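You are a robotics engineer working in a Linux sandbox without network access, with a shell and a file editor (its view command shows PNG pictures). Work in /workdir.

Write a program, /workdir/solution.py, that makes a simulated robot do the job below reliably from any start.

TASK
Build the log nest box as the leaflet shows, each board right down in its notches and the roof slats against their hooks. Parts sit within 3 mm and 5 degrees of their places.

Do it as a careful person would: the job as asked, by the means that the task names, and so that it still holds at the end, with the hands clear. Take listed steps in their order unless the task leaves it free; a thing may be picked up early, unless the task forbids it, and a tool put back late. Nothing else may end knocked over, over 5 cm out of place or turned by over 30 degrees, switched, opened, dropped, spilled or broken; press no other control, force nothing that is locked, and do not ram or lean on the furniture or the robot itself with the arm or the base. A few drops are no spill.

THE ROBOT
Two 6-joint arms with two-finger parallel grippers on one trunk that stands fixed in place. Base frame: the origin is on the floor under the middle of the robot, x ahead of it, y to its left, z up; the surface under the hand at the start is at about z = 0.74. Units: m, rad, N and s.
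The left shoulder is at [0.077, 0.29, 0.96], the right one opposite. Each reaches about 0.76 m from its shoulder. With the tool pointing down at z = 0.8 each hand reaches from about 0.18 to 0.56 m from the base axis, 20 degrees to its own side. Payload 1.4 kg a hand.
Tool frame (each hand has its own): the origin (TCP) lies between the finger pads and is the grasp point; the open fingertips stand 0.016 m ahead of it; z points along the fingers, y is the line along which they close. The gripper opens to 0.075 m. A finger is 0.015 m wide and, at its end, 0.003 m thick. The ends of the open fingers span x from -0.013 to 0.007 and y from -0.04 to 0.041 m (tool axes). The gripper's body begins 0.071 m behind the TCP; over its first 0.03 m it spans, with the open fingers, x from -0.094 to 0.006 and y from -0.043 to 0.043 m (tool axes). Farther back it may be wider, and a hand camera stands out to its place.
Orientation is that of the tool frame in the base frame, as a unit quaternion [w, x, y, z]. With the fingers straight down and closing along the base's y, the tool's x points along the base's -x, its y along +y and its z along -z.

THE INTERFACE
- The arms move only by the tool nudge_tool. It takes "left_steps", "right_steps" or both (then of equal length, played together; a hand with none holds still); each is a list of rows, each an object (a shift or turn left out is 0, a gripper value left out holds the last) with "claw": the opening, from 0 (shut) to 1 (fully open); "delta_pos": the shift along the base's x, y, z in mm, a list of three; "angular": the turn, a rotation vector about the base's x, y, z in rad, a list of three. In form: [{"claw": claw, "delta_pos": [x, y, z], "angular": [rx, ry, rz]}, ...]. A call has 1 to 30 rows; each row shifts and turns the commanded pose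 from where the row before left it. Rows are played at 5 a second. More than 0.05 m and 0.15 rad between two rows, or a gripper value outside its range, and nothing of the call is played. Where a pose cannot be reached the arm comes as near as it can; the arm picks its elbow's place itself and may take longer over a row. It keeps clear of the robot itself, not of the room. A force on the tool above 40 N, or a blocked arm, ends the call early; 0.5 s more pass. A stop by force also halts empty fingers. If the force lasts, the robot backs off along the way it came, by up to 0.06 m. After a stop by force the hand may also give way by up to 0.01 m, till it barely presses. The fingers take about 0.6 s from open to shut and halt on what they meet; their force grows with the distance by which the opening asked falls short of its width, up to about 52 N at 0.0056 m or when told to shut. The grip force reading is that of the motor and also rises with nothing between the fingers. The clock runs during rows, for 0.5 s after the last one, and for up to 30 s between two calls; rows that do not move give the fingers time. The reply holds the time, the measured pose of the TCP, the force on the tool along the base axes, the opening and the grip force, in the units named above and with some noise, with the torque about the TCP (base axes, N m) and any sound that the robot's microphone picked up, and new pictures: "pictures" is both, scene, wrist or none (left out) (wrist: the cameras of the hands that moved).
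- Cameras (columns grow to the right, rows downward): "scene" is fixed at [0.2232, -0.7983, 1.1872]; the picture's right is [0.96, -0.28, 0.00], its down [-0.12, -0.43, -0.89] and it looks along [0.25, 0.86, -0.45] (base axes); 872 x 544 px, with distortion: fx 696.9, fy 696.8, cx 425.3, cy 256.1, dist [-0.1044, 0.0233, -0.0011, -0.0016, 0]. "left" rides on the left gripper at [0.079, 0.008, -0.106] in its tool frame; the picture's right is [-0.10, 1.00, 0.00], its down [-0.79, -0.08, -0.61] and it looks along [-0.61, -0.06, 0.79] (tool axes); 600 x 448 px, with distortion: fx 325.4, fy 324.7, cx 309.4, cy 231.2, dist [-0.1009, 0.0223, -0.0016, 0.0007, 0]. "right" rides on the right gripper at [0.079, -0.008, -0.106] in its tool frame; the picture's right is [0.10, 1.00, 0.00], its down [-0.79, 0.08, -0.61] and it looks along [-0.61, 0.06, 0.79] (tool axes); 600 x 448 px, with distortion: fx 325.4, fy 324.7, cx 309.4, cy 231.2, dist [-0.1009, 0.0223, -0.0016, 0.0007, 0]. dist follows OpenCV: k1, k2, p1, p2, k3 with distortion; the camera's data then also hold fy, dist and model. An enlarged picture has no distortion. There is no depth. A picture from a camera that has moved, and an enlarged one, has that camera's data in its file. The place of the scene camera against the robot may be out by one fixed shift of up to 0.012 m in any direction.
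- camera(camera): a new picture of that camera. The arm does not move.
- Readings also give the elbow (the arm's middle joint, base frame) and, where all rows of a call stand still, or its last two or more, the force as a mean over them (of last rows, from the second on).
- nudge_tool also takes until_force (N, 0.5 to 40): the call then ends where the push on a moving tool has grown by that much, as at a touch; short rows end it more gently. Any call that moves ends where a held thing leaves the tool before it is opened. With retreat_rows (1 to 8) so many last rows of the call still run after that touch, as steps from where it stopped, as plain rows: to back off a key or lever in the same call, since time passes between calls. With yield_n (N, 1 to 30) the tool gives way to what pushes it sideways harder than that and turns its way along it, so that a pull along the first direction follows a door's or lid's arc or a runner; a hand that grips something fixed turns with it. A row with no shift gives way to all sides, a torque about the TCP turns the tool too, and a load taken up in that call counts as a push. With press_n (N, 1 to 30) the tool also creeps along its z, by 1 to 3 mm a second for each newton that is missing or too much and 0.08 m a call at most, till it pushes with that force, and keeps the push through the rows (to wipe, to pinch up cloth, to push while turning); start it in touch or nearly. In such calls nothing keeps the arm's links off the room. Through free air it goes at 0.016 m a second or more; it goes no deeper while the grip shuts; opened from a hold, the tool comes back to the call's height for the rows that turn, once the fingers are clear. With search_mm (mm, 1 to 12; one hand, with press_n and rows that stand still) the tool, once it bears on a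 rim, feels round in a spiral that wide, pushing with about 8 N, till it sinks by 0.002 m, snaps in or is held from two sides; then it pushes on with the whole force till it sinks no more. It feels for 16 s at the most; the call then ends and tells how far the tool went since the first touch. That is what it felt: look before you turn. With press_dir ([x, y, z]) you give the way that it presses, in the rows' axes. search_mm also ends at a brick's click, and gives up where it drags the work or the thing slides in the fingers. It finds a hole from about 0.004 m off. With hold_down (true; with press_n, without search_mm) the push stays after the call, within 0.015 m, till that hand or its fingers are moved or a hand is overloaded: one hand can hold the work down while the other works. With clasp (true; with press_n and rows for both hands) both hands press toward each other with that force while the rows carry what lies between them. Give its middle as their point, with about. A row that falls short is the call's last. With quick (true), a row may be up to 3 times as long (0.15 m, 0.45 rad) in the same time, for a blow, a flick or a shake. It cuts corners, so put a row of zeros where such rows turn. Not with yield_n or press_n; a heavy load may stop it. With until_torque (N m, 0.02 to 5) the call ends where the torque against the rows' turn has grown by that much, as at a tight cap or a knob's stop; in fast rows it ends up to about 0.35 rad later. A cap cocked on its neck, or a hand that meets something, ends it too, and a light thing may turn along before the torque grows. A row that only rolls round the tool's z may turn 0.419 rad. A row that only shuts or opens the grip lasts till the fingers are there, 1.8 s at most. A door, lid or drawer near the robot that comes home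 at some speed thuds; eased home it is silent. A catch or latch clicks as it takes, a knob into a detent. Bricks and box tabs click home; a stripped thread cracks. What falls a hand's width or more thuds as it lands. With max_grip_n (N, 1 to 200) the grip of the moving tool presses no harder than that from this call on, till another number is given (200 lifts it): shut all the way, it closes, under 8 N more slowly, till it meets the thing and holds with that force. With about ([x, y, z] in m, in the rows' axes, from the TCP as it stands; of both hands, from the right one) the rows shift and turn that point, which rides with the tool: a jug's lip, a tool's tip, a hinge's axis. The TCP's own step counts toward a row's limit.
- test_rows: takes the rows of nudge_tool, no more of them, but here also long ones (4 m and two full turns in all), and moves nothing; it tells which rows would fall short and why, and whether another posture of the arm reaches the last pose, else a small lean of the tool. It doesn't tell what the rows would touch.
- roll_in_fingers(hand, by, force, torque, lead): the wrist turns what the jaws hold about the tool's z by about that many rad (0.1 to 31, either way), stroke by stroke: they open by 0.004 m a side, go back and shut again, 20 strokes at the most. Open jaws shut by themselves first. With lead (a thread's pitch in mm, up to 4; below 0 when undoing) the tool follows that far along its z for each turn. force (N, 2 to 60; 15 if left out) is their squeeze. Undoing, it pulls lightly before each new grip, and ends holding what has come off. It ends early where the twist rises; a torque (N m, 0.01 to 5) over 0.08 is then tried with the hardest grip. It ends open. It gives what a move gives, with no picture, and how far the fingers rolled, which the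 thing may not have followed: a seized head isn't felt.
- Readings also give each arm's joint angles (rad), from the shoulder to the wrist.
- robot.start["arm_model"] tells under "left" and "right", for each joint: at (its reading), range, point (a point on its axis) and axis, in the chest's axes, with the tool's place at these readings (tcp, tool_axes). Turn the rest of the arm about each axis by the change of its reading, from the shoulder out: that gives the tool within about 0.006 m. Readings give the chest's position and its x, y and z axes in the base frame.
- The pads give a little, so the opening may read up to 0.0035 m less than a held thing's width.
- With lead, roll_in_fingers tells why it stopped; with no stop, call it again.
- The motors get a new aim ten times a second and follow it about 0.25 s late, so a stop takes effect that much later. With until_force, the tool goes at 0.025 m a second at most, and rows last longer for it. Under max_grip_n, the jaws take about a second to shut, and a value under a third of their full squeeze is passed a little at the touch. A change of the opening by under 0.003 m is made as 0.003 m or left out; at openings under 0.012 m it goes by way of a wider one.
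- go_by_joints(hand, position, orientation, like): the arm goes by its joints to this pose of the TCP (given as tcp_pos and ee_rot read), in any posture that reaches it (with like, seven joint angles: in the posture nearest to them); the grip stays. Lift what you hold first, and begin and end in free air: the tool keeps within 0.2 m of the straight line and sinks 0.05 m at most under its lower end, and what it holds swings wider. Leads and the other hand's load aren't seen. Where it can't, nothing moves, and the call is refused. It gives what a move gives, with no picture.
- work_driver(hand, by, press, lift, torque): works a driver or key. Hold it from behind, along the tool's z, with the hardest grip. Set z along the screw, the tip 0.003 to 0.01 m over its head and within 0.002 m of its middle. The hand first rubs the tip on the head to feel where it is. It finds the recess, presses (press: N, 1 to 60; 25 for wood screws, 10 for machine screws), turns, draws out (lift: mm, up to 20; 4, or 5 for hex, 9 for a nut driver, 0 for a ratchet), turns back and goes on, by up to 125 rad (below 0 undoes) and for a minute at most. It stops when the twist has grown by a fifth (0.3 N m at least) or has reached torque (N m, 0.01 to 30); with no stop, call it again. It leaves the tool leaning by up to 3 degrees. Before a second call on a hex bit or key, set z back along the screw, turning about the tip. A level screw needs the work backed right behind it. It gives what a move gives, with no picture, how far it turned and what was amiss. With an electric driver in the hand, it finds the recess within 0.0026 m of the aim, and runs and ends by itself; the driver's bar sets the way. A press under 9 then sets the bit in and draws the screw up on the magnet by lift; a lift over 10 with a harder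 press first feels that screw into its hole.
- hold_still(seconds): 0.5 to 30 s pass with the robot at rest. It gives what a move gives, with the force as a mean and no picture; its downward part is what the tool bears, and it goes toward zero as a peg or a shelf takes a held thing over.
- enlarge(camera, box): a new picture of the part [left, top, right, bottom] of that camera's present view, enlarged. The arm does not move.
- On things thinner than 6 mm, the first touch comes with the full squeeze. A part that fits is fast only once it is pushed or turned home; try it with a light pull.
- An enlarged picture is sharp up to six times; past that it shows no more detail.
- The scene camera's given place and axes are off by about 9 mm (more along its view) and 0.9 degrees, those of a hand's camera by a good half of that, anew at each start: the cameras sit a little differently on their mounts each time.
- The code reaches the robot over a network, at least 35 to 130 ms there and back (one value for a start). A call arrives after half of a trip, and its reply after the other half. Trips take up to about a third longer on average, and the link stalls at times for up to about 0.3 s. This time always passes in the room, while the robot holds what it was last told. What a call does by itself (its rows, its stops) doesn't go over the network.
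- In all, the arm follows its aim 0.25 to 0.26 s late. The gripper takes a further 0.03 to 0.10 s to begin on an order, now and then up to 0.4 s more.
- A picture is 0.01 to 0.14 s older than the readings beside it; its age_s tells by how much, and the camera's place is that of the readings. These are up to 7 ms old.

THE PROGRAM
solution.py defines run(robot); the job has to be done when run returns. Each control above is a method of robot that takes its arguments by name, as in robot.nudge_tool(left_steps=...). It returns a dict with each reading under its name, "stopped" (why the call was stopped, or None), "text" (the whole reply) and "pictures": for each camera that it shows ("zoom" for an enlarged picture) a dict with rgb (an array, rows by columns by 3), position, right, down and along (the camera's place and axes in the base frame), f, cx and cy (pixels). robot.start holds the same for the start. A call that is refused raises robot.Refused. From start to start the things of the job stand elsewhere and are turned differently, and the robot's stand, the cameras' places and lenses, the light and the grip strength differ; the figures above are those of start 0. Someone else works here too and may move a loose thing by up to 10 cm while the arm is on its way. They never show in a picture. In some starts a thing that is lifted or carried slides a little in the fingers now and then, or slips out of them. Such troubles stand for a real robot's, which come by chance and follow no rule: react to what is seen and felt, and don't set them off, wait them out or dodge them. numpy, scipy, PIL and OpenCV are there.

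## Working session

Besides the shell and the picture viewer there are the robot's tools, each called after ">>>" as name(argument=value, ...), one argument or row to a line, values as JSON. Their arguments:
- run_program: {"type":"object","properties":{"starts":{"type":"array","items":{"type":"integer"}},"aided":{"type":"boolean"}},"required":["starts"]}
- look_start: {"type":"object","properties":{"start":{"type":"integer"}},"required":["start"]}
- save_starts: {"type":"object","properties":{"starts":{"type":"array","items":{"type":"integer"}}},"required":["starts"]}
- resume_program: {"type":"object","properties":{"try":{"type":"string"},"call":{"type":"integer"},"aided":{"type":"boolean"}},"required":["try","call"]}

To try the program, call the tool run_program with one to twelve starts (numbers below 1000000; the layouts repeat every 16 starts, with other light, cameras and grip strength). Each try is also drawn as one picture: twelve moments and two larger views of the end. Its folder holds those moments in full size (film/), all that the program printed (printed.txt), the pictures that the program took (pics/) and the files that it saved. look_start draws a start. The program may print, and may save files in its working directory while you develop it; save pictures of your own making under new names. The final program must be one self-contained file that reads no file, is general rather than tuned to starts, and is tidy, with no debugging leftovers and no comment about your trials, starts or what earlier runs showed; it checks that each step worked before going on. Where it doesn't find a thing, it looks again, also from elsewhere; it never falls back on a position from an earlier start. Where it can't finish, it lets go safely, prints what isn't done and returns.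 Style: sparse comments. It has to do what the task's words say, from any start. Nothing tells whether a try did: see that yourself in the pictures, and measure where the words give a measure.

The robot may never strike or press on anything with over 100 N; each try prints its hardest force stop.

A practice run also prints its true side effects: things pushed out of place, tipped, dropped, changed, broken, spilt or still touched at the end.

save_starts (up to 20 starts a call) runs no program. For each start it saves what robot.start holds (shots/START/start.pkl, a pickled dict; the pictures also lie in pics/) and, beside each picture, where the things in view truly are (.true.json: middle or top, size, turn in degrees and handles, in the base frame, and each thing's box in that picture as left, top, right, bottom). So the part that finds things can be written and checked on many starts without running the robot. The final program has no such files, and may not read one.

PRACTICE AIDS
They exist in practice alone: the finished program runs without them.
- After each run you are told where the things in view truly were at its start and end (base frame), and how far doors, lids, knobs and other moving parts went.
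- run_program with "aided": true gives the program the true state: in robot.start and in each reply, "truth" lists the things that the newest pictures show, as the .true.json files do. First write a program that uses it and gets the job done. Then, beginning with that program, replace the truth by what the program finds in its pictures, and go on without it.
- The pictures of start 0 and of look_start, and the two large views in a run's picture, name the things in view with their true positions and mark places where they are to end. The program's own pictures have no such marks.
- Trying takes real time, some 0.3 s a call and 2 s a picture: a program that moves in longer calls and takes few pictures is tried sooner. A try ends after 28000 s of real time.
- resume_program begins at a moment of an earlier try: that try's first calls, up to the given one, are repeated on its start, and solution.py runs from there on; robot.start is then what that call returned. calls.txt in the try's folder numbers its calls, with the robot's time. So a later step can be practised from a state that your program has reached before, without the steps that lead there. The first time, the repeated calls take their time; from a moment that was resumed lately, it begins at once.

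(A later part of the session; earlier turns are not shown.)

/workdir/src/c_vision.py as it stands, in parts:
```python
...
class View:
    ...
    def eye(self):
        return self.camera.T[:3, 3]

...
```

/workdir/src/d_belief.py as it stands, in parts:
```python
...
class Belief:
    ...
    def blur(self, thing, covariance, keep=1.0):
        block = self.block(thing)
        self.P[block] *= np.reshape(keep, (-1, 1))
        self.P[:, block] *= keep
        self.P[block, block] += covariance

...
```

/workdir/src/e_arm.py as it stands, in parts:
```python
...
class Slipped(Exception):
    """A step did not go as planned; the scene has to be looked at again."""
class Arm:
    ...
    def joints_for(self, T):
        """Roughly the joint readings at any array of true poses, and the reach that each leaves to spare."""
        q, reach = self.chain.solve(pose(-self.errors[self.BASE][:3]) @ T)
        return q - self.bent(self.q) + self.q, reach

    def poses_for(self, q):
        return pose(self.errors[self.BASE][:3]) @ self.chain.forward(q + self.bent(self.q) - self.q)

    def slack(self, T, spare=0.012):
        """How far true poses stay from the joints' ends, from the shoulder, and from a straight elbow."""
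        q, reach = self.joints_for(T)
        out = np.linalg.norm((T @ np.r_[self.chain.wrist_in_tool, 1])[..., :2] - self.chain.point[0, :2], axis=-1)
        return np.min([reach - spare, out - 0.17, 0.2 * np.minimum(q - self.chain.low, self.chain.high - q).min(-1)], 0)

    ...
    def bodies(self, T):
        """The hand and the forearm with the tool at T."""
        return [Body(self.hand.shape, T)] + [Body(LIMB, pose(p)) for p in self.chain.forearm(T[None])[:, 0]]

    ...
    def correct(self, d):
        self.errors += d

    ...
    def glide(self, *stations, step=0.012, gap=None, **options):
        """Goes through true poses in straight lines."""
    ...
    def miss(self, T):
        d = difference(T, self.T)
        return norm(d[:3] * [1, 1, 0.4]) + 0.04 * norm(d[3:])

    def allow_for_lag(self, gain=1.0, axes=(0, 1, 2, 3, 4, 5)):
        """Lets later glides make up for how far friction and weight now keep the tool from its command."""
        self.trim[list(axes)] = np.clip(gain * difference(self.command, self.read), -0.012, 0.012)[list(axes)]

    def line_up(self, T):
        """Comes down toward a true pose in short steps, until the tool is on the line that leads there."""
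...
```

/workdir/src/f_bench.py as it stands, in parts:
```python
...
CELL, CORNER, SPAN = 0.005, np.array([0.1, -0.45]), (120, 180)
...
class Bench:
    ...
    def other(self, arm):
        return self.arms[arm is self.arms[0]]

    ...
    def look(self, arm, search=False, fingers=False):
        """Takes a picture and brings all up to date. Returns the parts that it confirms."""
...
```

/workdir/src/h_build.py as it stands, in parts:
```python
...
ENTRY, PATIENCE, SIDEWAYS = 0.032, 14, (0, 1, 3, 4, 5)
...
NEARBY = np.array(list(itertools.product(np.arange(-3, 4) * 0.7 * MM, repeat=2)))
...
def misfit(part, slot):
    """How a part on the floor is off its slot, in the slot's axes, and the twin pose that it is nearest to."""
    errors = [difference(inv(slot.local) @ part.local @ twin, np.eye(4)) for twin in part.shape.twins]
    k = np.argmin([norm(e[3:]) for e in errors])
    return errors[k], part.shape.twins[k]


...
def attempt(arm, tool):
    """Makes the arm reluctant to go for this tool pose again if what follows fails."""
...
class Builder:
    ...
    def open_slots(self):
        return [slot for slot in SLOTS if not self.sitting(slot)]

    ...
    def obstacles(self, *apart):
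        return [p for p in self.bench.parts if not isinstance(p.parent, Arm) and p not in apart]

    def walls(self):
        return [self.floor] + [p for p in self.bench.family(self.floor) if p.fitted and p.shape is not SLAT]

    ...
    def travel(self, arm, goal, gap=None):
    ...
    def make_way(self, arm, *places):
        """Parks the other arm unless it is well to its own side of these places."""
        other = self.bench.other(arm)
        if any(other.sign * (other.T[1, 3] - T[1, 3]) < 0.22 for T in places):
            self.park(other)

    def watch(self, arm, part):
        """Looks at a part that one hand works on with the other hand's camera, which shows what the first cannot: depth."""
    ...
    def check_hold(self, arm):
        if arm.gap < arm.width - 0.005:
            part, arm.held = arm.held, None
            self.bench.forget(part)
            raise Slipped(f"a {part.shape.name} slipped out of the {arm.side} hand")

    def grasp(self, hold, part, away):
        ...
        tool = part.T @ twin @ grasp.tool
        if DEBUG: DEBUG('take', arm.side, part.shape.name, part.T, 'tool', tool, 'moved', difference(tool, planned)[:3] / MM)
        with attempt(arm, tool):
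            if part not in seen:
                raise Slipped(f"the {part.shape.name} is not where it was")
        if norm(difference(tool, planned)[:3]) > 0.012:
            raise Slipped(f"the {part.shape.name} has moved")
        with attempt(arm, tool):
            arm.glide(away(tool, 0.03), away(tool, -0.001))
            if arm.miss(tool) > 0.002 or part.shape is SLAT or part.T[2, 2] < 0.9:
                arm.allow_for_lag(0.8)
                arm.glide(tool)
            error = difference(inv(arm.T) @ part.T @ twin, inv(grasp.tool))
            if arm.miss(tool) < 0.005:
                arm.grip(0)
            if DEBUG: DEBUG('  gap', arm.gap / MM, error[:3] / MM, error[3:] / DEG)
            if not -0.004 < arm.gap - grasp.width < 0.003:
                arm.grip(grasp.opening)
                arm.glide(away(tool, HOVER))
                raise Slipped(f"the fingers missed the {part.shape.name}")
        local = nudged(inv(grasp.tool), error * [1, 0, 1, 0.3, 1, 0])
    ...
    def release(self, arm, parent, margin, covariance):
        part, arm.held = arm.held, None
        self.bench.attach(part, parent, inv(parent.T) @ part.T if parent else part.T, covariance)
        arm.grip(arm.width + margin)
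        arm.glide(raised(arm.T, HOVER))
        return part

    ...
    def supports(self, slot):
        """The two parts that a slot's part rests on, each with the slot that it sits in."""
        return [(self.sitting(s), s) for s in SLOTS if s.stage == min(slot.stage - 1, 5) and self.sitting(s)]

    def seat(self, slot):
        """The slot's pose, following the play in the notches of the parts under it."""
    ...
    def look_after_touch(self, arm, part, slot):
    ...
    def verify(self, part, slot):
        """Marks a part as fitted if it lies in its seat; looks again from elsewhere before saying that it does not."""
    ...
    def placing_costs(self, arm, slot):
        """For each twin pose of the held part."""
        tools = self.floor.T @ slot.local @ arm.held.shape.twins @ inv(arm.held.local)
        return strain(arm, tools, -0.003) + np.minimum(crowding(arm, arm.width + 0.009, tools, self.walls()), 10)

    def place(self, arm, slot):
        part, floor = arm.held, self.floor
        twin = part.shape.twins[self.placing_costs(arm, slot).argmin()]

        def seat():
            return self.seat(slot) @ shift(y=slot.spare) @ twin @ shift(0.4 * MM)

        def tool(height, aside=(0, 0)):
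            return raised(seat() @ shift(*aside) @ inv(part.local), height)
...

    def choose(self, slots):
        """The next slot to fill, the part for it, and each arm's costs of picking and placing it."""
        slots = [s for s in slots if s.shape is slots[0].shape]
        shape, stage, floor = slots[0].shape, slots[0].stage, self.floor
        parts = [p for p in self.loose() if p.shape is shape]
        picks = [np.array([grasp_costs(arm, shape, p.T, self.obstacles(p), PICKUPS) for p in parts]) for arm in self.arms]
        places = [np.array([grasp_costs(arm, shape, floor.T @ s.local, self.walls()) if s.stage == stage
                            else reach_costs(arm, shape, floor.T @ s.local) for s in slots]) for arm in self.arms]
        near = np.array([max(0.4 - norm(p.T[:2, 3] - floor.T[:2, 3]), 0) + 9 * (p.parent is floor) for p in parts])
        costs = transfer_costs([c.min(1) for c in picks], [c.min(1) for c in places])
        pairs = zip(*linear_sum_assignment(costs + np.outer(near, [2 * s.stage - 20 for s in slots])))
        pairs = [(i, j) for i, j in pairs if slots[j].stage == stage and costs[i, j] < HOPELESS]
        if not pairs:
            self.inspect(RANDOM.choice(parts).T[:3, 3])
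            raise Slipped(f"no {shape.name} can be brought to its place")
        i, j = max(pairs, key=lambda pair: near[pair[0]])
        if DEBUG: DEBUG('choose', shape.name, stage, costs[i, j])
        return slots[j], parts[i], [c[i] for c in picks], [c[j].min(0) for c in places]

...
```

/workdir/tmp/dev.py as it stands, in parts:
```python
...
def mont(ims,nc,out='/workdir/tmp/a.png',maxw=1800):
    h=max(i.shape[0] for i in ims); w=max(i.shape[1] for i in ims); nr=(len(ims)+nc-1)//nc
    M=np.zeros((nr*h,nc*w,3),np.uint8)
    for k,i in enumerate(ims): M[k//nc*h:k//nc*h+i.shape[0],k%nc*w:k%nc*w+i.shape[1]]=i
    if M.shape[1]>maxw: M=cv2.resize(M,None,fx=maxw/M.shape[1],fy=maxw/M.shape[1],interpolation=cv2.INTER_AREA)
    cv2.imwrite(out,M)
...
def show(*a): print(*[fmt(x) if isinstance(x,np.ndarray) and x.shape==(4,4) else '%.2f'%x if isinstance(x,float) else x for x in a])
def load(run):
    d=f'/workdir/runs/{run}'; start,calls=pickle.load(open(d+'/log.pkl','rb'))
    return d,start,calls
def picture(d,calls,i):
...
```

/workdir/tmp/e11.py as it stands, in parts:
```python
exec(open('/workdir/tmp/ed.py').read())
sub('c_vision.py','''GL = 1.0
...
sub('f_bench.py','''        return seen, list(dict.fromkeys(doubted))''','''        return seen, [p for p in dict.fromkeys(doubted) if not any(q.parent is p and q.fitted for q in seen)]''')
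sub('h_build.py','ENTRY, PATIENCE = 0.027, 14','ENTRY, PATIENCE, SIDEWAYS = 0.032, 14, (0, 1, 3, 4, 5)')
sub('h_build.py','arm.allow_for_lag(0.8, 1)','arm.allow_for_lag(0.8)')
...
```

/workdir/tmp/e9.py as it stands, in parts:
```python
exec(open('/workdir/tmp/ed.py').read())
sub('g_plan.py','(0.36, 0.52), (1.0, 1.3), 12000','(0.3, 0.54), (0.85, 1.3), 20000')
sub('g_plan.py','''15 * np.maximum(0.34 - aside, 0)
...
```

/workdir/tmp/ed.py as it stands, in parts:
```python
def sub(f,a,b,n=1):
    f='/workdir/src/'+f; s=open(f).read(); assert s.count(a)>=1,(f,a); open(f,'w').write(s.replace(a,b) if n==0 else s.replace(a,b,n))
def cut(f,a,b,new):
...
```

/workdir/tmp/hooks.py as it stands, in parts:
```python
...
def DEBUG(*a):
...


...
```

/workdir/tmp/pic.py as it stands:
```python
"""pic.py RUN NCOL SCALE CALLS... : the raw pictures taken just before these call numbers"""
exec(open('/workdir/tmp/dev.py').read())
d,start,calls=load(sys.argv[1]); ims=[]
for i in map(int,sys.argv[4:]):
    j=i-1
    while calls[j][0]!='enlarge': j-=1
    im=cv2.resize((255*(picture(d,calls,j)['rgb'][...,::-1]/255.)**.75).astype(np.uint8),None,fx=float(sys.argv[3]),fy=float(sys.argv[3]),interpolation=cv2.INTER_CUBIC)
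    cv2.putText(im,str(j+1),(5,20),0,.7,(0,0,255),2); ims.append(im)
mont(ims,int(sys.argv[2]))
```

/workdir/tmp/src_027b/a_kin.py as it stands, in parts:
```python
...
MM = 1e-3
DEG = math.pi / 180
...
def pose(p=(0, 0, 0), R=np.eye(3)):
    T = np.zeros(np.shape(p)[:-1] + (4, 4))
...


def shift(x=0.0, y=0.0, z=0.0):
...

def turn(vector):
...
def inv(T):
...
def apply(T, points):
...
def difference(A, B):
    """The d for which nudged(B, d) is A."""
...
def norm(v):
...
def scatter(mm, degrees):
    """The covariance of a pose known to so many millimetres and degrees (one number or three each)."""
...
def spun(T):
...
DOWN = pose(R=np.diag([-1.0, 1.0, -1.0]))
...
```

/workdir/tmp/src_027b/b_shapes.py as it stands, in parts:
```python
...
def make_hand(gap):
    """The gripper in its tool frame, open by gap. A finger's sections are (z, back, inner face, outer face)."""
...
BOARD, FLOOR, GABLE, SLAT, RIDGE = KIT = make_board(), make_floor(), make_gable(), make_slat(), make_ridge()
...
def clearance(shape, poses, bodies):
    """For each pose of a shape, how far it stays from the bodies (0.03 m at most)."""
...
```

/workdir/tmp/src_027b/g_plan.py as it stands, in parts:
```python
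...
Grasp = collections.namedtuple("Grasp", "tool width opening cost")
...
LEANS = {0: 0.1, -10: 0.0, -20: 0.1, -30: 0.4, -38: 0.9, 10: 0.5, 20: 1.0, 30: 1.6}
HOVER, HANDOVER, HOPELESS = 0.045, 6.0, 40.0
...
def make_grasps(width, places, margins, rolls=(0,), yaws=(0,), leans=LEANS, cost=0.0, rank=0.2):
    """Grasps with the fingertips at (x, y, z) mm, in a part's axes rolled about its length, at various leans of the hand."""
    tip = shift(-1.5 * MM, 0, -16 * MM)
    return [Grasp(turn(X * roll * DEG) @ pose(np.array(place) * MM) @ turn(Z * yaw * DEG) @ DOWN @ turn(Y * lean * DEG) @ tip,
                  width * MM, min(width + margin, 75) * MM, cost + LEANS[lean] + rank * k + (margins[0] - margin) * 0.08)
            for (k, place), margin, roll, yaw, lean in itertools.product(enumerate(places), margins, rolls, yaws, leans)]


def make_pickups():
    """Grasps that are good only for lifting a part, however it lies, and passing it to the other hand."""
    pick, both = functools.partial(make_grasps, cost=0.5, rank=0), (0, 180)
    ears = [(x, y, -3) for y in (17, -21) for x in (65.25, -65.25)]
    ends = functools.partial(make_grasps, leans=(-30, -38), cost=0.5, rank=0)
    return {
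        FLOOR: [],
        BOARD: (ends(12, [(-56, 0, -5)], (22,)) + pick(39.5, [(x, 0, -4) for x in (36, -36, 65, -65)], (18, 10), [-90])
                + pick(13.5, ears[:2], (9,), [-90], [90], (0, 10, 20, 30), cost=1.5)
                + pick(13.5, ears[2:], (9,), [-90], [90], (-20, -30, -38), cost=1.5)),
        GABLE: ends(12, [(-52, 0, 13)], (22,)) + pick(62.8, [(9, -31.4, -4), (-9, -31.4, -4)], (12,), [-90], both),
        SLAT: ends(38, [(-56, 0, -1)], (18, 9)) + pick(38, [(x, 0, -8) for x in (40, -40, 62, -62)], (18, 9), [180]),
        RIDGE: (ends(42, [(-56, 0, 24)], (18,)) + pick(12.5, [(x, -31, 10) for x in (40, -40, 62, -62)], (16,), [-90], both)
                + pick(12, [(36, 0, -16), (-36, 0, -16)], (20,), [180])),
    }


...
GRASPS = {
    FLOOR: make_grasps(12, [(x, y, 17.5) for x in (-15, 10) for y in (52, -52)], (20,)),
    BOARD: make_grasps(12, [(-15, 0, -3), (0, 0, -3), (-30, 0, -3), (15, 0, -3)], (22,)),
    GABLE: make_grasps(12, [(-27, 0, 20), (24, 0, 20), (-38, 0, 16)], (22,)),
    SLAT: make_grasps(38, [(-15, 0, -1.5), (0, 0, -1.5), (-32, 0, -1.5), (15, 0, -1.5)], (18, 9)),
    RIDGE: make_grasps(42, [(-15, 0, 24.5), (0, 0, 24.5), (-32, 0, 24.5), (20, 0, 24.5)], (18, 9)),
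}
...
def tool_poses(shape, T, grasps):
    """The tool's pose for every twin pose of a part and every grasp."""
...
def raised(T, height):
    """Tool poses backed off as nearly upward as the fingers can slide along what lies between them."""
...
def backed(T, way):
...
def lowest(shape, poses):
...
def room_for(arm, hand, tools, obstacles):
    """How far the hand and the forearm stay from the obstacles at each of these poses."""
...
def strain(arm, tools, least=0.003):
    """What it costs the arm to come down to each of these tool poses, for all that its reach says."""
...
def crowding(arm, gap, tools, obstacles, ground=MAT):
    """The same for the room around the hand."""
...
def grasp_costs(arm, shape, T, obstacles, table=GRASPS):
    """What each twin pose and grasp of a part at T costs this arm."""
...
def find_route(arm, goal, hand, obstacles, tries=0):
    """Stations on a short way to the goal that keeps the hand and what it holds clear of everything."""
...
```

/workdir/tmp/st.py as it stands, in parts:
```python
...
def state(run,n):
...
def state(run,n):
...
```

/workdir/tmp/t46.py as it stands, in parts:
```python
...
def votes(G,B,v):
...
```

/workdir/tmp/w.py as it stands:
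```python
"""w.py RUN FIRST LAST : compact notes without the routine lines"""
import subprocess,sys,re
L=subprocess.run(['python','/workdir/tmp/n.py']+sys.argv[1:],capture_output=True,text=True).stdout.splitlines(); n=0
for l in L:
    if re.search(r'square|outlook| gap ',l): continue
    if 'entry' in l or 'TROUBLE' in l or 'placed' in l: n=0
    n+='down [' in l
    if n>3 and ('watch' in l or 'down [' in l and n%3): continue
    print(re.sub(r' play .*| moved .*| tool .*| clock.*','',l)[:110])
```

```bash
cd /workdir && cat > tmp/e12.py <<'EOF'
exec(open('/workdir/tmp/ed.py').read())
cut('g_plan.py','    tip = shift(-1.5','def make_pickups','''    hands = {lean: shift(z=0.06 * MM * abs(lean)) @ DOWN @ turn(Y * lean * DEG) @ shift(-1.5 * MM, 0, -16 * MM) for lean in leans}
    return [Grasp(turn(X * roll * DEG) @ pose(np.array(place) * MM) @ turn(Z * yaw * DEG) @ hands[lean],
                  width * MM, min(width + margin, 75) * MM, cost + LEANS[lean] + rank * k + (margins[0] - margin) * 0.08)
            for (k, place), margin, roll, yaw, lean in itertools.product(enumerate(places), margins, rolls, yaws, leans)]


''')
sub('g_plan.py','[(-15, 0, 24.5), (0, 0, 24.5), (-32, 0, 24.5), (20, 0, 24.5)]','[(-15, 0, 25.5), (0, 0, 25.5), (-32, 0, 25.5), (20, 0, 25.5)]')
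cut('h_build.py','            arm.glide(away(tool, 0.03), away(tool, -0.001))','            error = difference(inv(arm.T)','''            arm.glide(away(tool, 0.03), away(tool, 0.011))
            for gain in (1.0, 0.8):
                if arm.miss(tool) > 0.0012:
                    arm.allow_for_lag(gain)
                    arm.glide(tool)
''')
cut('h_build.py','    def place(self, arm, slot):','    def choose(self','''    def approach(self, arm, tool):
        """Brings the held part close over its seat, once both have been seen."""
        part, floor = arm.held, self.floor
        self.travel(arm, tool(HOVER))
        for height in (ENTRY, None):
            seen = part in self.look(arm)
            if height:
                self.belief.blur(part, scatter((3, 0.1, 3), (0.3, 3, 0.2)))
            seen |= self.watch(arm, part)
            self.check_hold(arm)
            if DEBUG: self.floor and DEBUG('  hover' if height else '  entry', seen, difference(inv(tool(0) @ part.local) @ part.T, np.eye(4))[:3] / MM)
            if not seen or floor.doubts or floor is not self.floor:
                raise Slipped(f"the {part.shape.name} or the house is not where it should be")
            if height:
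                arm.allow_for_lag(0.8)
                arm.glide(tool(height))
        arm.line_up(tool(ENTRY - 0.01))

    def press_home(self, arm, slot, tool):
        """Lowers the held part. Where it catches on a rim, eases it up and tries a little to the side."""
        part, misses, engaged, aside = arm.held, [], 0, (0, 0)
        while len(misses) < 7:
            arm.glide(tool(-0.004 if part.shape is SLAT else -0.007, aside), step=0.008)
            self.look_after_touch(arm, part, slot)
            off = difference(inv(tool(0) @ part.local) @ part.T, np.eye(4))
            if DEBUG: DEBUG('  down', off[:3] / MM, off[3:] / DEG, 'play', (inv(self.floor.T @ slot.local) @ self.seat(slot))[:2, 3] / MM)
            height = off[2] + 0.05 * abs(off[4])
            engaged += height < 0.0065
            if engaged > 2 or height < 0.003 and (part.shape is not SLAT or abs(off[0] - 0.5 * MM) < 1.2 * MM):
                return
            misses.append(off[:2])
            aside = min(NEARBY, key=lambda a: (norm(a) / 0.0015) ** 2 + sum(2.5 * 0.5 ** (norm(a - m) / MM) ** 2 for m in misses))
            arm.allow_for_lag(0.9, SIDEWAYS)
            arm.glide(*[tool(height + 0.01, aside)] * 2, step=0.008)
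        arm.glide(tool(HOVER))
        raise Slipped(f"the {part.shape.name} would not go down")

    def square(self, arm, slot):
        """Draws the house upright, within the play of its notches, by the part that is still held."""
        lean, start = (arm.held.T - self.floor.T @ slot.local)[:3, 3] * [1, 1, 0], arm.T
        arm.allow_for_lag(0, SIDEWAYS)
        for push in (0.0015, 0.003, 0.0045):
            if norm(lean) > 0.0008 and (lean + (arm.T - start)[:3, 3]) @ lean > 0.0002 * norm(lean):
                if DEBUG: DEBUG('  square', lean @ (self.floor.T @ slot.local)[:3, :3] / MM)
                arm.glide(pose(-lean * (1 + push / norm(lean)) - 0.002 * Z) @ start)

    def place(self, arm, slot):
        part = arm.held
        twin = part.shape.twins[self.placing_costs(arm, slot).argmin()]
        aim = shift(y=slot.spare) @ twin @ shift(-0.5 * MM if part.shape is SLAT else 0.2 * MM)

        def tool(height, aside=(0, 0)):
            return raised(self.seat(slot) @ aim @ shift(*aside) @ inv(part.local), height)

        self.make_way(arm, tool(0))
        with attempt(arm, tool(0)):
            self.approach(arm, tool)
            self.press_home(arm, slot, tool)
        if part.shape is SLAT:
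            self.release(arm, self.floor, 0.009, spun(slot.local) @ scatter((1.2, 3, 1.2), 1.2) @ spun(slot.local).T)
            part.correct(np.r_[-misfit(part, slot)[0][1] * slot.local[:3, 1], 0, 0, 0])
        else:
            self.square(arm, slot)
            self.release(arm, self.floor, 0.016, scatter(1.2, 1.2))
        self.look_after_touch(arm, part, slot)
        if DEBUG: DEBUG('  placed', misfit(part, slot)[0][:3] / MM, misfit(part, slot)[0][3:] / DEG, part.doubts, self.floor.T)
        self.verify(part, slot)
        for lower, _ in self.supports(slot):
            lower.buried = True

''')
EOF
python tmp/e12.py; python tmp/w.py 027_start46 228 | grep -v -E "watch|refind" | cut -c1-130 | head -70
```

```text
229 take left gable (370.8 -75.7 750.3 | -0.2 t0.4)
232 TROUBLE no clear way for the left hand
232 TROUBLE no clear way for the left hand
232 TROUBLE no clear way for the left hand
240 set down (319.9 226.7 750.2 | 80 t0.2) (320 225 750 | 80 t0)
240 choose gable 5 3.9
242 take left gable (319.7 226.8 750.4 | 80 t0.2)
252 entry True True off [2.4 0.8 28.2]
255 down [-0.5 0 4.9] [-0.7 1.6 0.2]
258 down [-0.5 0.1 5.4] [-0.1 1.3 0.2]
261 down [-0.3 0 5.3] [-0.2 1.3 0.1]
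270 down [0 -0 5.3] [-0.3 1.6 0.1]
279 down [0 -0.1 5] [-1.1 1.9 0]
286 TROUBLE the gable would not go down
293 set down (317.2 225.2 751.6 | -80.1 t0.1) (320 225 750 | -80 t0)
293 choose gable 5 9.3
295 take left gable (317.4 224.7 750.8 | -80 t0.2)
306 lost gable (322.8 302.1 757.6 | 80.2 t0.5)
306 set down (322.8 302.1 757.6 | 80.2 t0.5) (320 300 750 | 80 t0)
306 inspect [322.7 302.1 750] left (324.1 342.7 867.5 | -90 t15.6)
309 inspect [270 280 750] left (274.7 331.8 868.9 | -98.4 t21.1)
311 found gable (307.8 303.7 759.3 | -98.1 t83.1) 20.8 0
311 inspect [420 280 750] left (417.9 329.2 873.2 | -85 t19.8)
313 inspect [270 420 750] left (266 466.5 869.5 | -79 t18.6)
315 inspect [420 420 750] left (400.1 462.3 870.5 | -59.2 t18.7)
317 inspect [270 140 750] left (285.5 183.6 869.1 | -104.7 t18.5)
319 inspect [420 140 750] left (428.8 181.9 870 | -95.4 t16.8)
321 inspect [570 280 750] left (540.7 326.9 869.4 | -55 t22.7)
323 inspect [570 420 750] left (559.1 434.4 868.2 | -46.2 t4.3)
325 inspect [570 140 750] left (557.7 187 868.3 | -71.6 t19.5)
327 inspect [270 0 750] left (289 41 869.7 | -113.7 t17.9)
329 inspect [420 0 750] right (385.1 9.5 869.1 | -14.8 t18.6)
333 inspect [570 0 750] right (512.2 6.2 944.1 | -37.5 t25.3)
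335 inspect [270 -140 750] right (269 -116.6 869.9 | -72.2 t12)
337 inspect [442.1 46 865.8] right (404.9 60.2 960.5 | -33.3 t21.1)
339 choose gable 5 11.0
341 take left gable (308.5 304.3 760.5 | -98.1 t72.3)
346 TROUBLE no clear way for the left hand
354 set down (372.4 251.9 764 | -120 t89.8) (370 250 756 | -120 t90)
354 choose gable 5 9.8
356 take left gable (372.3 252.3 764.2 | -120.2 t89.9)
365 take right gable (282.6 73.4 951.4 | -0.5 t47.7)
378 set down (370.8 150.1 752.8 | 179.7 t0.9) (370 150 750 | 180 t0)
378 choose gable 5 10.2
382 take left gable (370.8 149.9 751.7 | 179.8 t0.9)
392 set down (395.2 -73.2 749.9 | 0.1 t0.2) (395 -75 750 | 0 t0)
```

```bash
cd /workdir && ls runs/027_start46 | grep state | tr '\n' ' '; grep -E "sites" runs/027_start46/notes.txt; cat > tmp/t62.py <<'EOF'
exec(open('/workdir/tmp/st.py').read())
J=state('027_start46',232); arm=J.arms[0]; part=arm.held
show('floor',J.floor.T,'arm',arm.T,'other',J.arms[1].T)
for slot in J.open_slots()[:1]:
    c=J.placing_costs(arm,slot); print(c)
    for a in J.arms: print(a.side,np.sort(grasp_costs(a,GABLE,J.floor.T@slot.local,J.walls()).ravel())[:8])
    twin=part.shape.twins[c.argmin()]
    goal=raised(J.seat(slot)@twin@inv(part.local),HOVER); show(goal,arm.slack(goal),arm.joints_for(goal))
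    hand=arm.hand.shape; other=J.arms[1]; obs=J.obstacles()+other.bodies(other.T)
    ends=np.array([arm.T,goal,arm.poses_for(arm.joints_for(goal)[0])])
    print(room_for(arm,hand,ends,obs),clearance(part.shape,ends@part.local,obs),difference(ends[2],ends[1])*1000)
    try: print(len(find_route(arm,goal,hand,obs)))
    except Slipped as e: print(e)
EOF
OMP_NUM_THREADS=1 python tmp/t62.py
```

```text
state_106.txt state_123.txt state_140.txt state_157.txt state_175.txt state_193.txt state_20.txt state_214.txt state_226.txt state_232.txt state_240.txt state_286.txt state_293.txt state_306.txt state_337.txt state_339.txt state_346.txt state_354.txt state_378.txt state_38.txt state_55.txt state_72.txt state_89.txt  20 sites 388 (493.8 46.0 749.7 | 90.3 tilt 0.1) 21.39 (493.8 46.0 749.7 | 90.3 tilt 0.1) 21.39
floor (494.3 46.5 749.5 | 90.5 tilt 0.2) arm (336.7 -72.0 824.1 | -0.5 tilt 30.0) other (219.8 -502.0 966.7 | 134.9 tilt 0.4)
[10.43   inf]
left [2.37 3.14 3.87  inf  inf  inf  inf  inf]
right [inf inf inf inf inf inf inf inf]
(545.3 80.2 943.7 | -89.5 tilt 29.6) 0.01 (array([0.22, 0.88, 0.87, 1.26, 1.11, 1.81]), np.float64(0.02498404297588136))
[0.03 0.03 0.03] [0.03 0.02 0.02] [ 0.   -0.01 -0.   -0.    0.   -0.  ]
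3
```

```bash
cd /workdir && cat > tmp/t62.py <<'EOF'
exec(open('/workdir/tmp/st.py').read())
J=state('027_start46',232); arm=J.arms[0]; part=arm.held
show(*arm.setbacks); arm.setbacks=[]
print([s.shape.name for s in J.open_slots()])
for p in J.obstacles(): 
    if not p.parent: show(p.shape.name,p.T)
for slot in J.open_slots()[:2]:
    if slot.shape is not GABLE: continue
    c=J.placing_costs(arm,slot); print(c)
    twin=part.shape.twins[c.argmin()]
    goal=raised(J.seat(slot)@twin@inv(part.local),HOVER); show(goal,arm.slack(goal),arm.joints_for(goal))
    hand=arm.hand.shape; other=J.arms[1]; obs=J.obstacles()+other.bodies(other.T)
    ends=np.array([arm.T,goal]+[raised(goal,h) for h in (.01,.02,.03,.04)])
    print(room_for(arm,hand,ends,obs)*1000,clearance(part.shape,ends@part.local,obs)*1000,arm.slack(ends,.002)*1000)
    for k in range(3):
      try: print(len(find_route(arm,goal,hand,obs)))
      except Slipped as e: print(e)
EOF
OMP_NUM_THREADS=1 python tmp/t62.py
```

```text
(314.3 257.9 783.9 | -80.0 tilt 29.7) (325.9 282.9 783.9 | -100.0 tilt 29.7) (314.3 282.9 783.9 | -80.0 tilt 29.7)
['gable', 'roof slat', 'roof slat', 'roof slat', 'roof slat', 'ridge']
ridge (337.1 45.3 750.7 | 90.3 tilt 0.3)
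roof slat (375.7 -209.4 754.1 | 0.3 tilt 0.1)
floor (494.3 46.5 749.5 | 90.5 tilt 0.2)
roof slat (545.4 -128.1 754.3 | -179.7 tilt 0.1)
roof slat (375.1 -129.2 754.3 | 0.4 tilt 0.2)
roof slat (546.0 -208.3 754.1 | 0.2 tilt 0.1)
[10.43   inf]
(545.3 80.2 943.7 | -89.5 tilt 29.6) 0.01 (array([0.22, 0.88, 0.87, 1.26, 1.11, 1.81]), np.float64(0.02498404297588136))
[29.65 30.   30.   30.   30.   30.  ] [29.67 24.43 30.   30.   30.   30.  ] [ 9.58 22.98 19.24 15.33 11.24  7.  ]
3
3
3
```

```bash
cd /workdir && cat > tmp/t62.py <<'EOF'
exec(open('/workdir/tmp/st.py').read())
J=state('027_start46',232); arm=J.arms[0]; part=arm.held
for goal in arm.setbacks[:2]:
    goal=raised(goal,HOVER); show(goal,arm.slack(goal),arm.joints_for(goal))
    hand=arm.hand.shape; other=J.arms[1]; obs=J.obstacles()+other.bodies(other.T)
    ends=np.array([arm.T,goal]+[raised(goal,h) for h in (.01,.03,.06,.1)]+[backed(goal,h) for h in (.03,.06)])
    print(room_for(arm,hand,ends,obs)*1000,clearance(part.shape,ends@part.local,obs)*1000,arm.slack(ends,.002)*1000,lowest(part.shape,ends@part.local)*1000)
    for k in range(2):
      t=time.time()
      try: print(len(find_route(arm,goal,hand,obs)))
      except Slipped as e: print(e,time.time()-t)
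J=state('027_start46',226)
slot,part,picks,places=J.choose(J.open_slots())
show(part.T); 
for a in (0,1): print(picks[a][:,:24].reshape(2,3,8)); print(places[a].reshape(3,8))
EOF
OMP_NUM_THREADS=1 python tmp/t62.py
```

```text
(314.3 257.9 828.9 | -80.0 tilt 29.7) 0.08 (array([-0.3 ,  0.21,  2.46,  0.54,  1.1 ,  1.4 ]), np.float64(0.28518183477419046))
[29.65 30.   30.   30.   30.   30.   30.   30.  ] [29.67 23.99 27.68 30.   30.   30.   30.   30.  ] [ 9.58 76.16 76.18 76.2  76.24 76.3  78.77 82.22] [789.88 795.   805.   825.   855.   895.   821.05 847.1 ]
no clear way for the left hand 32.99162173271179
4
(325.9 282.9 828.9 | -100.0 tilt 29.7) 0.13 (array([-0.33,  0.43,  2.14,  0.83,  1.17,  0.98]), np.float64(0.21520114563150955))
[29.65 30.   30.   30.   30.   30.   30.   30.  ] [29.67 30.   30.   30.   30.   30.   30.   30.  ] [  9.58 134.82 133.04 117.68  94.38  63.15 114.33  88.62] [789.88 795.   805.   825.   855.   895.   821.05 847.1 ]
4
no clear way for the left hand 32.159735441207886
(370.7 -75.8 750.5 | -0.3 tilt 0.4)
[[[ inf 0.   0.1   inf  inf  inf  inf  inf]
  [ inf  inf 1.31  inf 1.1   inf  inf  inf]
  [1.01 0.4  0.87  inf  inf  inf  inf  inf]]

 [[ inf  inf  inf  inf  inf  inf  inf  inf]
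  [ inf  inf  inf  inf  inf  inf 2.05 2.42]
  [ inf  inf  inf  inf  inf  inf  inf  inf]]]
[[ inf  inf  inf  inf  inf  inf  inf 2.36]
 [ inf  inf  inf  inf  inf  inf  inf 3.13]
 [ inf  inf  inf  inf  inf  inf  inf 3.86]]
[[[ inf 0.   0.1   inf  inf  inf  inf  inf]
  [ inf  inf 1.31  inf 1.1   inf  inf  inf]
  [0.94 0.4  1.05  inf  inf  inf  inf  inf]]

 [[ inf  inf  inf  inf  inf  inf  inf  inf]
  [ inf  inf  inf  inf  inf  inf  inf  inf]
  [ inf  inf  inf  inf  inf  inf  inf  inf]]]
[[inf inf inf inf inf inf inf inf]
 [inf inf inf inf inf inf inf inf]
 [inf inf inf inf inf inf inf inf]]
```

```bash
cd /workdir && cat > tmp/t62.py <<'EOF'
exec(open('/workdir/tmp/st.py').read())
J=state('027_start46',232); arm=J.arms[0]; part=arm.held
print(arm.chain.low,arm.chain.high)
slot=J.open_slots()[0]
tools = J.floor.T @ slot.local @ arm.held.shape.twins @ inv(arm.held.local)
show(*tools, inv(part.local)); print(strain(arm,tools,-.003),crowding(arm,arm.width+.009,tools,J.walls()),arm.joints_for(tools),arm.joints_for(raised(tools,HOVER)))
for b in J.walls(): print(b.shape.name,room_for(arm,make_hand(21),tools,[b])*1000,end=';')
print()
for g in (7,15,23,3): show(GRASPS[GABLE][g].tool)
T=tool_poses(GABLE,J.floor.T@slot.local,GRASPS[GABLE])
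print(arm.slack(T).reshape(2,3,8)*1000, arm.slack(raised(T,HOVER)).reshape(2,3,8)*1000)
EOF
OMP_NUM_THREADS=1 python tmp/t62.py
```

```text
[-2.58 -1.54  0.03 -1.54  0.03 -2.06] [3.02 2.06 3.05 1.54 3.11 2.06]
(545.8 79.9 898.7 | -89.6 tilt 29.6) (546.2 13.1 898.5 | 90.5 tilt 29.9) (33.4 -0.1 33.9 | 180.0 tilt 29.7)
[0.43  inf] [inf inf] (array([[ 0.22,  0.89,  1.02,  1.09,  1.11,  1.81],
       [ 0.72,  1.36,  0.24,  1.89,  2.  , -0.8 ]]), array([ 0.04, -0.13])) (array([[ 0.22,  0.88,  0.86,  1.26,  1.11,  1.81],
       [ 0.72,  1.29,  0.24,  1.96,  2.  , -0.8 ]]), array([ 0.02, -0.14]))
floor [30. 30.];wall board [30. 30.];wall board [30. 30.];wall board [30. 30.];wall board [30. 30.];wall board [30. 30.];wall board [30. 30.];wall board [30. 30.];wall board [17.81 17.74];wall board [ 2.75 30.  ];wall board [30.    2.52];gable [30.   28.85];
(-17.7 0.0 34.9 | 180.0 tilt 30.0)
(33.3 0.0 34.9 | 180.0 tilt 30.0)
(-28.7 0.0 30.9 | 180.0 tilt 30.0)
(-33.7 0.0 36.4 | 180.0 tilt 30.0)
[[[ -40.37  -63.02  -86.42 -110.13 -128.96  -19.27    0.31   18.1 ]
  [ -29.24  -43.92  -60.36  -81.18  -98.23   -2.68   13.3    27.39]
  [ -43.9   -67.22  -91.27 -115.6  -134.89  -22.13   -1.9    16.51]]

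 [[ -57.19  -38.45  -20.09   -2.37   11.2   -76.39  -95.37 -113.87]
  [ -83.43  -61.58  -39.8   -18.34   -1.54 -105.38 -126.74 -147.18]
  [ -50.68  -32.58  -14.97    1.88   14.66  -69.36  -87.93 -106.14]]] [[[ -56.84  -79.26 -101.95 -124.48 -142.06  -35.54  -15.22    3.86]
  [ -44.87  -59.02  -76.38  -96.29 -112.08  -32.32   -2.66   12.81]
  [ -59.94  -83.03 -106.37 -129.53 -147.58  -37.98  -17.      2.7 ]]

 [[ -73.17  -55.42  -37.6   -19.93   -6.03  -91.07 -108.37 -124.86]
  [ -98.7   -77.85  -56.65  -35.3   -18.23 -119.36 -139.07 -157.56]
  [ -66.53  -49.4   -32.31  -15.49   -2.35  -83.9  -100.8  -116.99]]]
```

```bash
cd /workdir && cat > tmp/t62.py <<'EOF'
exec(open('/workdir/tmp/st.py').read())
np.set_printoptions(precision=0)
J=state('027_start46',232); arm=J.arms[0]; part=arm.held
goal=raised(arm.setbacks[0],HOVER)
hand=arm.hand.shape; other=J.arms[1]; obs=J.obstacles()+other.bodies(other.T)
for h in (0,.03,.06,.1):
    q=arm.joints_for(np.array([raised(arm.T,h),raised(goal,h)]))[0]
    P=arm.poses_for(np.linspace(*q,12))
    print(h,arm.slack(raised(arm.T,h),.002)*1000,P[:,:3,3][::3].ravel()*1000)
    print('  hand',clearance(hand,P,obs)*1000,'all',room_for(arm,hand,P,obs)*1000,'\n  part',clearance(part.shape,P@part.local,obs)*1000,lowest(part.shape,P@part.local)*1000-750)
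EOF
OMP_NUM_THREADS=1 python tmp/t62.py
```

```text
0 9.583059680176655 [337. -72. 824. 375. 101. 795. 329. 198. 785. 306. 229. 807.]
  hand [30. 15.  9.  8.  6.  4. 28. 30. 30. 30. 30. 30.] all [30. 15.  9.  8.  6.  4. 28. 30. 30. 30. 30. 30.] 
  part [30. -8. -7.  1.  5. 11. 30. 30. 30. 30. 20. 24.] [ 40.  19.  -4. -26. -42. -51. -51. -42. -25.  -3.  22.  45.]
0.03 9.661920889326314 [337. -72. 854. 375. 101. 827. 329. 198. 817. 306. 229. 838.]
  hand [30. 30. 27. 17. 13.  2. 29. 30. 30. 30. 30. 30.] all [30. 30. 27. 17. 13.  2. 29. 30. 30. 30. 30. 30.] 
  part [30. -3. -5. 18. 14. 19. 30. 30. 30. 30. 26. 30.] [ 70.  50.  27.   6. -10. -19. -19. -10.   6.  28.  53.  75.]
0.06 9.740644173580026 [337. -73. 884. 375. 101. 858. 329. 198. 848. 305. 229. 869.]
  hand [30. 30. 30. 30. 21. 25. 30. 30. 30. 30. 30. 30.] all [30. 30. 30. 30. 21. 25. 30. 30. 30. 30. 30. 30.] 
  part [30. -6. -5. 26. 30. 30. 30. 30. 30. 30. 30. 30.] [100.  80.  58.  37.  21.  13.  13.  21.  38.  59.  83. 105.]
0.1 9.845394585401303 [337. -73. 924. 374. 101. 899. 328. 198. 890. 305. 229. 910.]
  hand [30. 30. 30. 30. 30. 30. 30. 30. 30. 30. 30. 30.] all [30. 30. 30. 30. 30. 30. 30. 30. 30. 30. 30. 30.] 
  part [30. -5. -5. 26. 30. 30. 30. 30. 30. 30. 30. 30.] [140. 121.  99.  78.  62.  54.  54.  62.  79. 100. 124. 145.]
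```

```bash
cd /workdir && cat > tmp/t63.py <<'EOF'
exec(open('/workdir/tmp/st.py').read())
ims=[]
for run,n in (('027_start46',293),('027_start47',290),('027_start43',None),('027_start41',None)):
    if n is None: n=sorted(int(f.split('_')[-1][:-4]) for f in glob.glob(f'/workdir/runs/{run}/state_*'))[12]
    J=state(run,n); v=J.bench.votes.reshape(SPAN)
    im=np.zeros(SPAN+(3,),np.uint8); im[v>0]=(200,200,200); im[v<0]=(60,60,160)
    im=cv2.resize(im,None,fx=3,fy=3,interpolation=0)
    for p in J.bench.parts:
        c=(apply(p.T,p.shape.corners)[:,:2]-CORNER)/CELL*3
        cv2.polylines(im,[cv2.convexHull(c[:,::-1].astype(np.int32))],True,(0,255,0))
    ims.append(im[::-1,::-1])
mont(ims,2)
EOF
OMP_NUM_THREADS=1 python tmp/t63.py; ls runs/027_start46/film
```

```text
00_0s.png
01_33s.png
02_66s.png
03_88s.png
04_112s.png
05_143s.png
06_192s.png
07_240s.png
08_305s.png
09_413s.png
10_516s.png
11_652s.png
```

View /workdir/tmp/a.png

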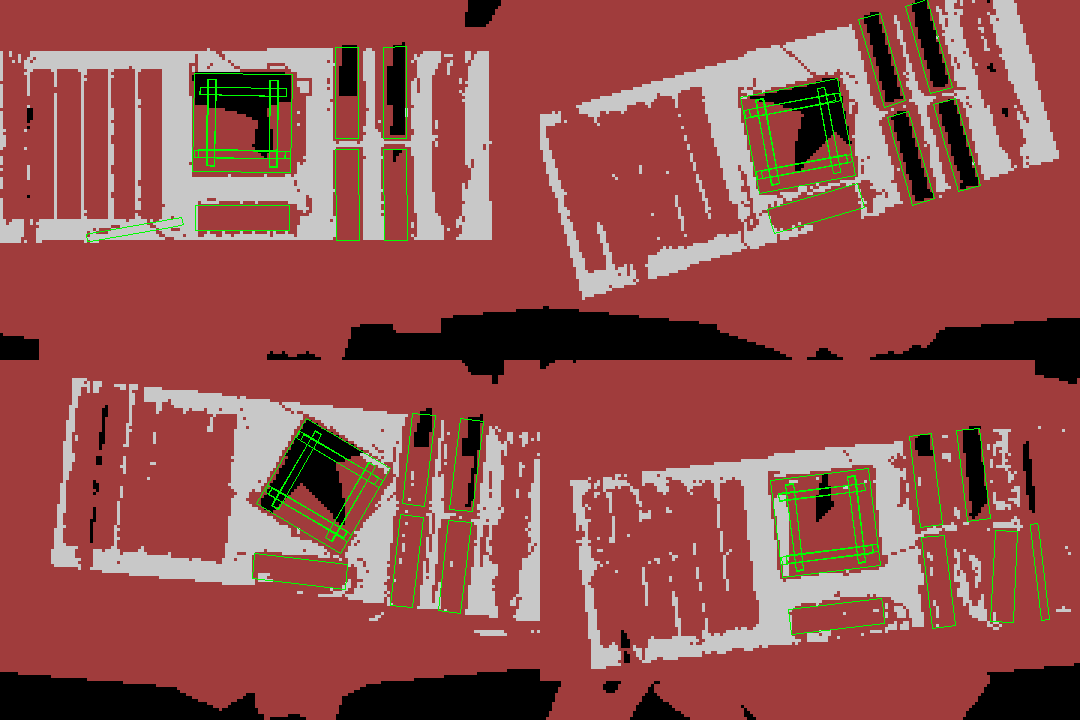

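```bash
cd /workdir && python tmp/pic.py 027_start46 2 1 240 306 311 321 2>&1 | tail -2
```

```text
(no output)
```

View /workdir/tmp/a.png

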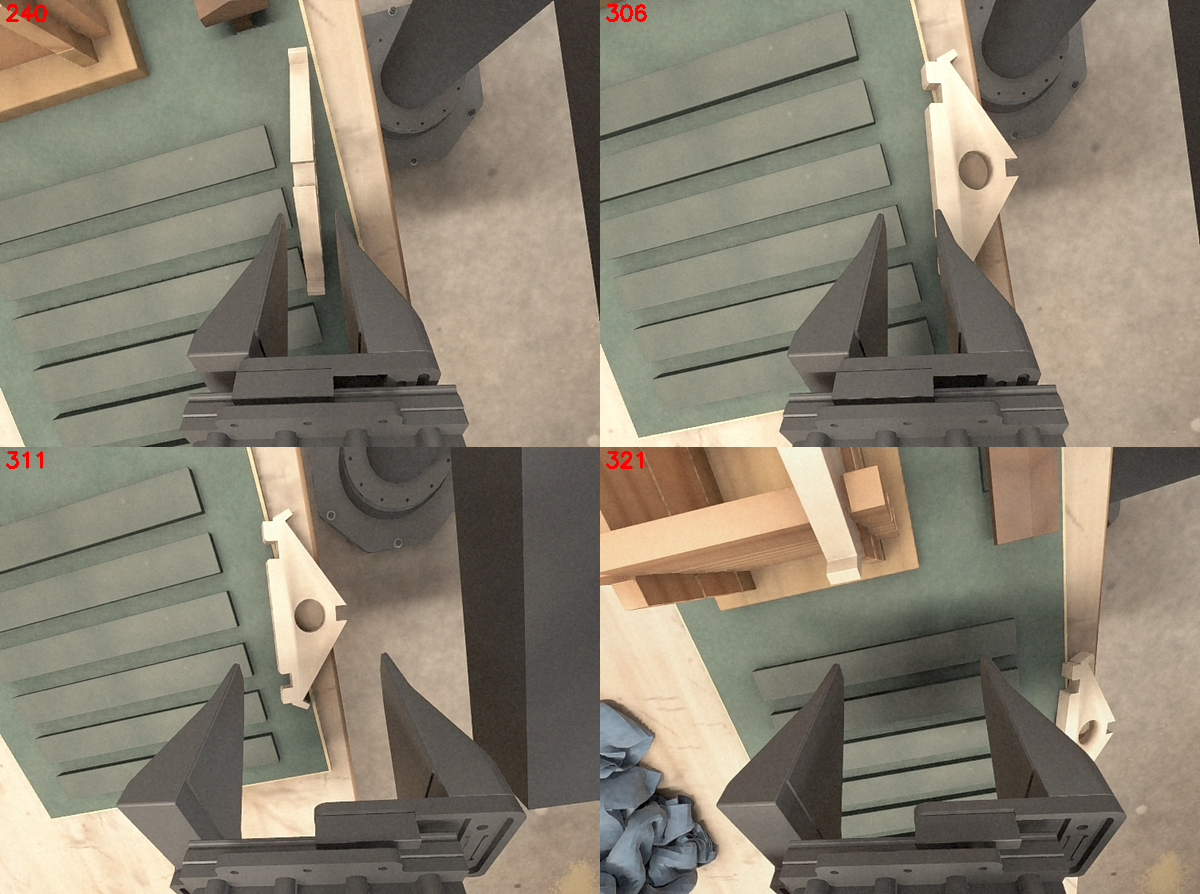

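```bash
cd /workdir && for r in runs/023* runs/025* runs/026* runs/027*; do echo -n "$(basename $r): "; grep -E "take|set down|rescue|TROUBLE" $r/notes.txt | awk '/take/{k=$4; if($4=="wall"||$4=="roof")k=$5; h=$0; gsub(/[()]/,"",h); split(h,a," "); z=(k=="board"||k=="slat")?a[8]:a[7]; if(z>880)printf "HAND(%s) ",k} /rescue/{printf "R:"} /slipped/{printf "SLIP "} /set down/{printf "%s@%s ",k,$1} END{print ""}'; done
```

```text
023_start32: floor@34 
023_start33: floor@33 HAND(board) 
023_start34: floor@91 slat@379 
023_start35: floor@52 board@94 HAND(board) board@163 HAND(board) board@233 board@274 
023_start36: floor@60 
023_start37: floor@69 slat@319 
023_start38: floor@55 board@133 board@224 gable@290 
023_start39: slat@235 ridge@299 ridge@320 ridge@361 
025_start33: floor@32 HAND(board) HAND(slat) R:ridge@298 slat@326 HAND(ridge) 
025_start34: floor@78 
025_start35: HAND(board) slat@272 slat@285 slat@298 slat@311 slat@324 slat@337 slat@350 slat@363 slat@376 slat@389 slat@402 slat@415 slat@428 slat@441 
025_start38: floor@63 gable@266 slat@310 slat@355 ridge@411 
026_start35: HAND(board) slat@257 slat@304 HAND(slat) 
026_start40: gable@189 SLIP 
026_start41: HAND(slat) 
026_start42: floor@33 slat@249 slat@262 
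026_start43: SLIP HAND(board) gable@371 HAND(slat) SLIP slat@483 
026_start44: board@219 SLIP slat@300 HAND(slat) slat@355 SLIP SLIP 
026_start45: floor@80 slat@302 HAND(slat) slat@359 
026_start46: gable@203 gable@217 gable@256 gable@296 gable@309 gable@322 gable@335 gable@348 gable@361 gable@374 gable@387 gable@400 
026_start47: 
027_start38: floor@54 gable@291 slat@341 slat@395 
027_start41: HAND(slat) 
027_start43: HAND(board) HAND(board) HAND(slat) HAND(slat) SLIP 
027_start46: gable@226 gable@240 gable@293 gable@306 gable@354 HAND(gable) gable@378 gable@392 
027_start47: gable@224 R:ridge@304 HAND(slat) HAND(slat) ridge@549 ridge@583 
```

```bash
cd /workdir && cat > tmp/t64.py <<'EOF'
exec(open('/workdir/tmp/dev.py').read())
d,start,calls=load('027_start46')
ims=[]
for i in (239,320):
    while calls[i][0]!='enlarge': i-=1
    ims.append(picture(d,calls,i)['rgb'][...,::-1])
a=cv2.resize(ims[0][110:390,150:350],None,fx=3,fy=3,interpolation=cv2.INTER_CUBIC)
b=cv2.resize(ims[1][150:430,100:300],None,fx=3,fy=3,interpolation=cv2.INTER_CUBIC)
mont([a,b],2)
print(ls:=[ (t['name'],t.get('centre'),t.get('size')) for t in start['truth']][:20])
EOF
python tmp/t64.py
```

```text
[('nest box floor', [0.485, 0.046, 0.767], [0.164, 0.164, 0.035]), ('notched wall board', [0.362, 0.22, 0.77], [0.144, 0.012, 0.04]), ('notched wall board', [0.534, 0.222, 0.77], [0.144, 0.012, 0.04]), ('notched wall board', [0.362, 0.265, 0.77], [0.144, 0.012, 0.04]), ('notched wall board', [0.534, 0.267, 0.77], [0.144, 0.012, 0.04]), ('notched wall board', [0.362, 0.31, 0.77], [0.144, 0.012, 0.04]), ('notched wall board', [0.534, 0.312, 0.77], [0.144, 0.012, 0.04]), ('notched wall board', [0.361, 0.355, 0.77], [0.144, 0.012, 0.04]), ('notched wall board', [0.533, 0.357, 0.77], [0.144, 0.012, 0.04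]), ('notched wall board', [0.361, 0.4, 0.77], [0.144, 0.012, 0.04]), ('notched wall board', [0.533, 0.402, 0.77], [0.144, 0.012, 0.04]), ('entrance gable', [0.369, -0.3, 0.781], [0.161, 0.012, 0.063]), ('plain gable', [0.537, -0.298, 0.781], [0.161, 0.012, 0.063]), ('green roof slat', [0.367, -0.13, 0.757], [0.038, 0.152, 0.014]), ('green roof slat', [0.537, -0.128, 0.757], [0.038, 0.152, 0.014]), ('green roof slat', [0.368, -0.21, 0.757], [0.038, 0.152, 0.014])]
```

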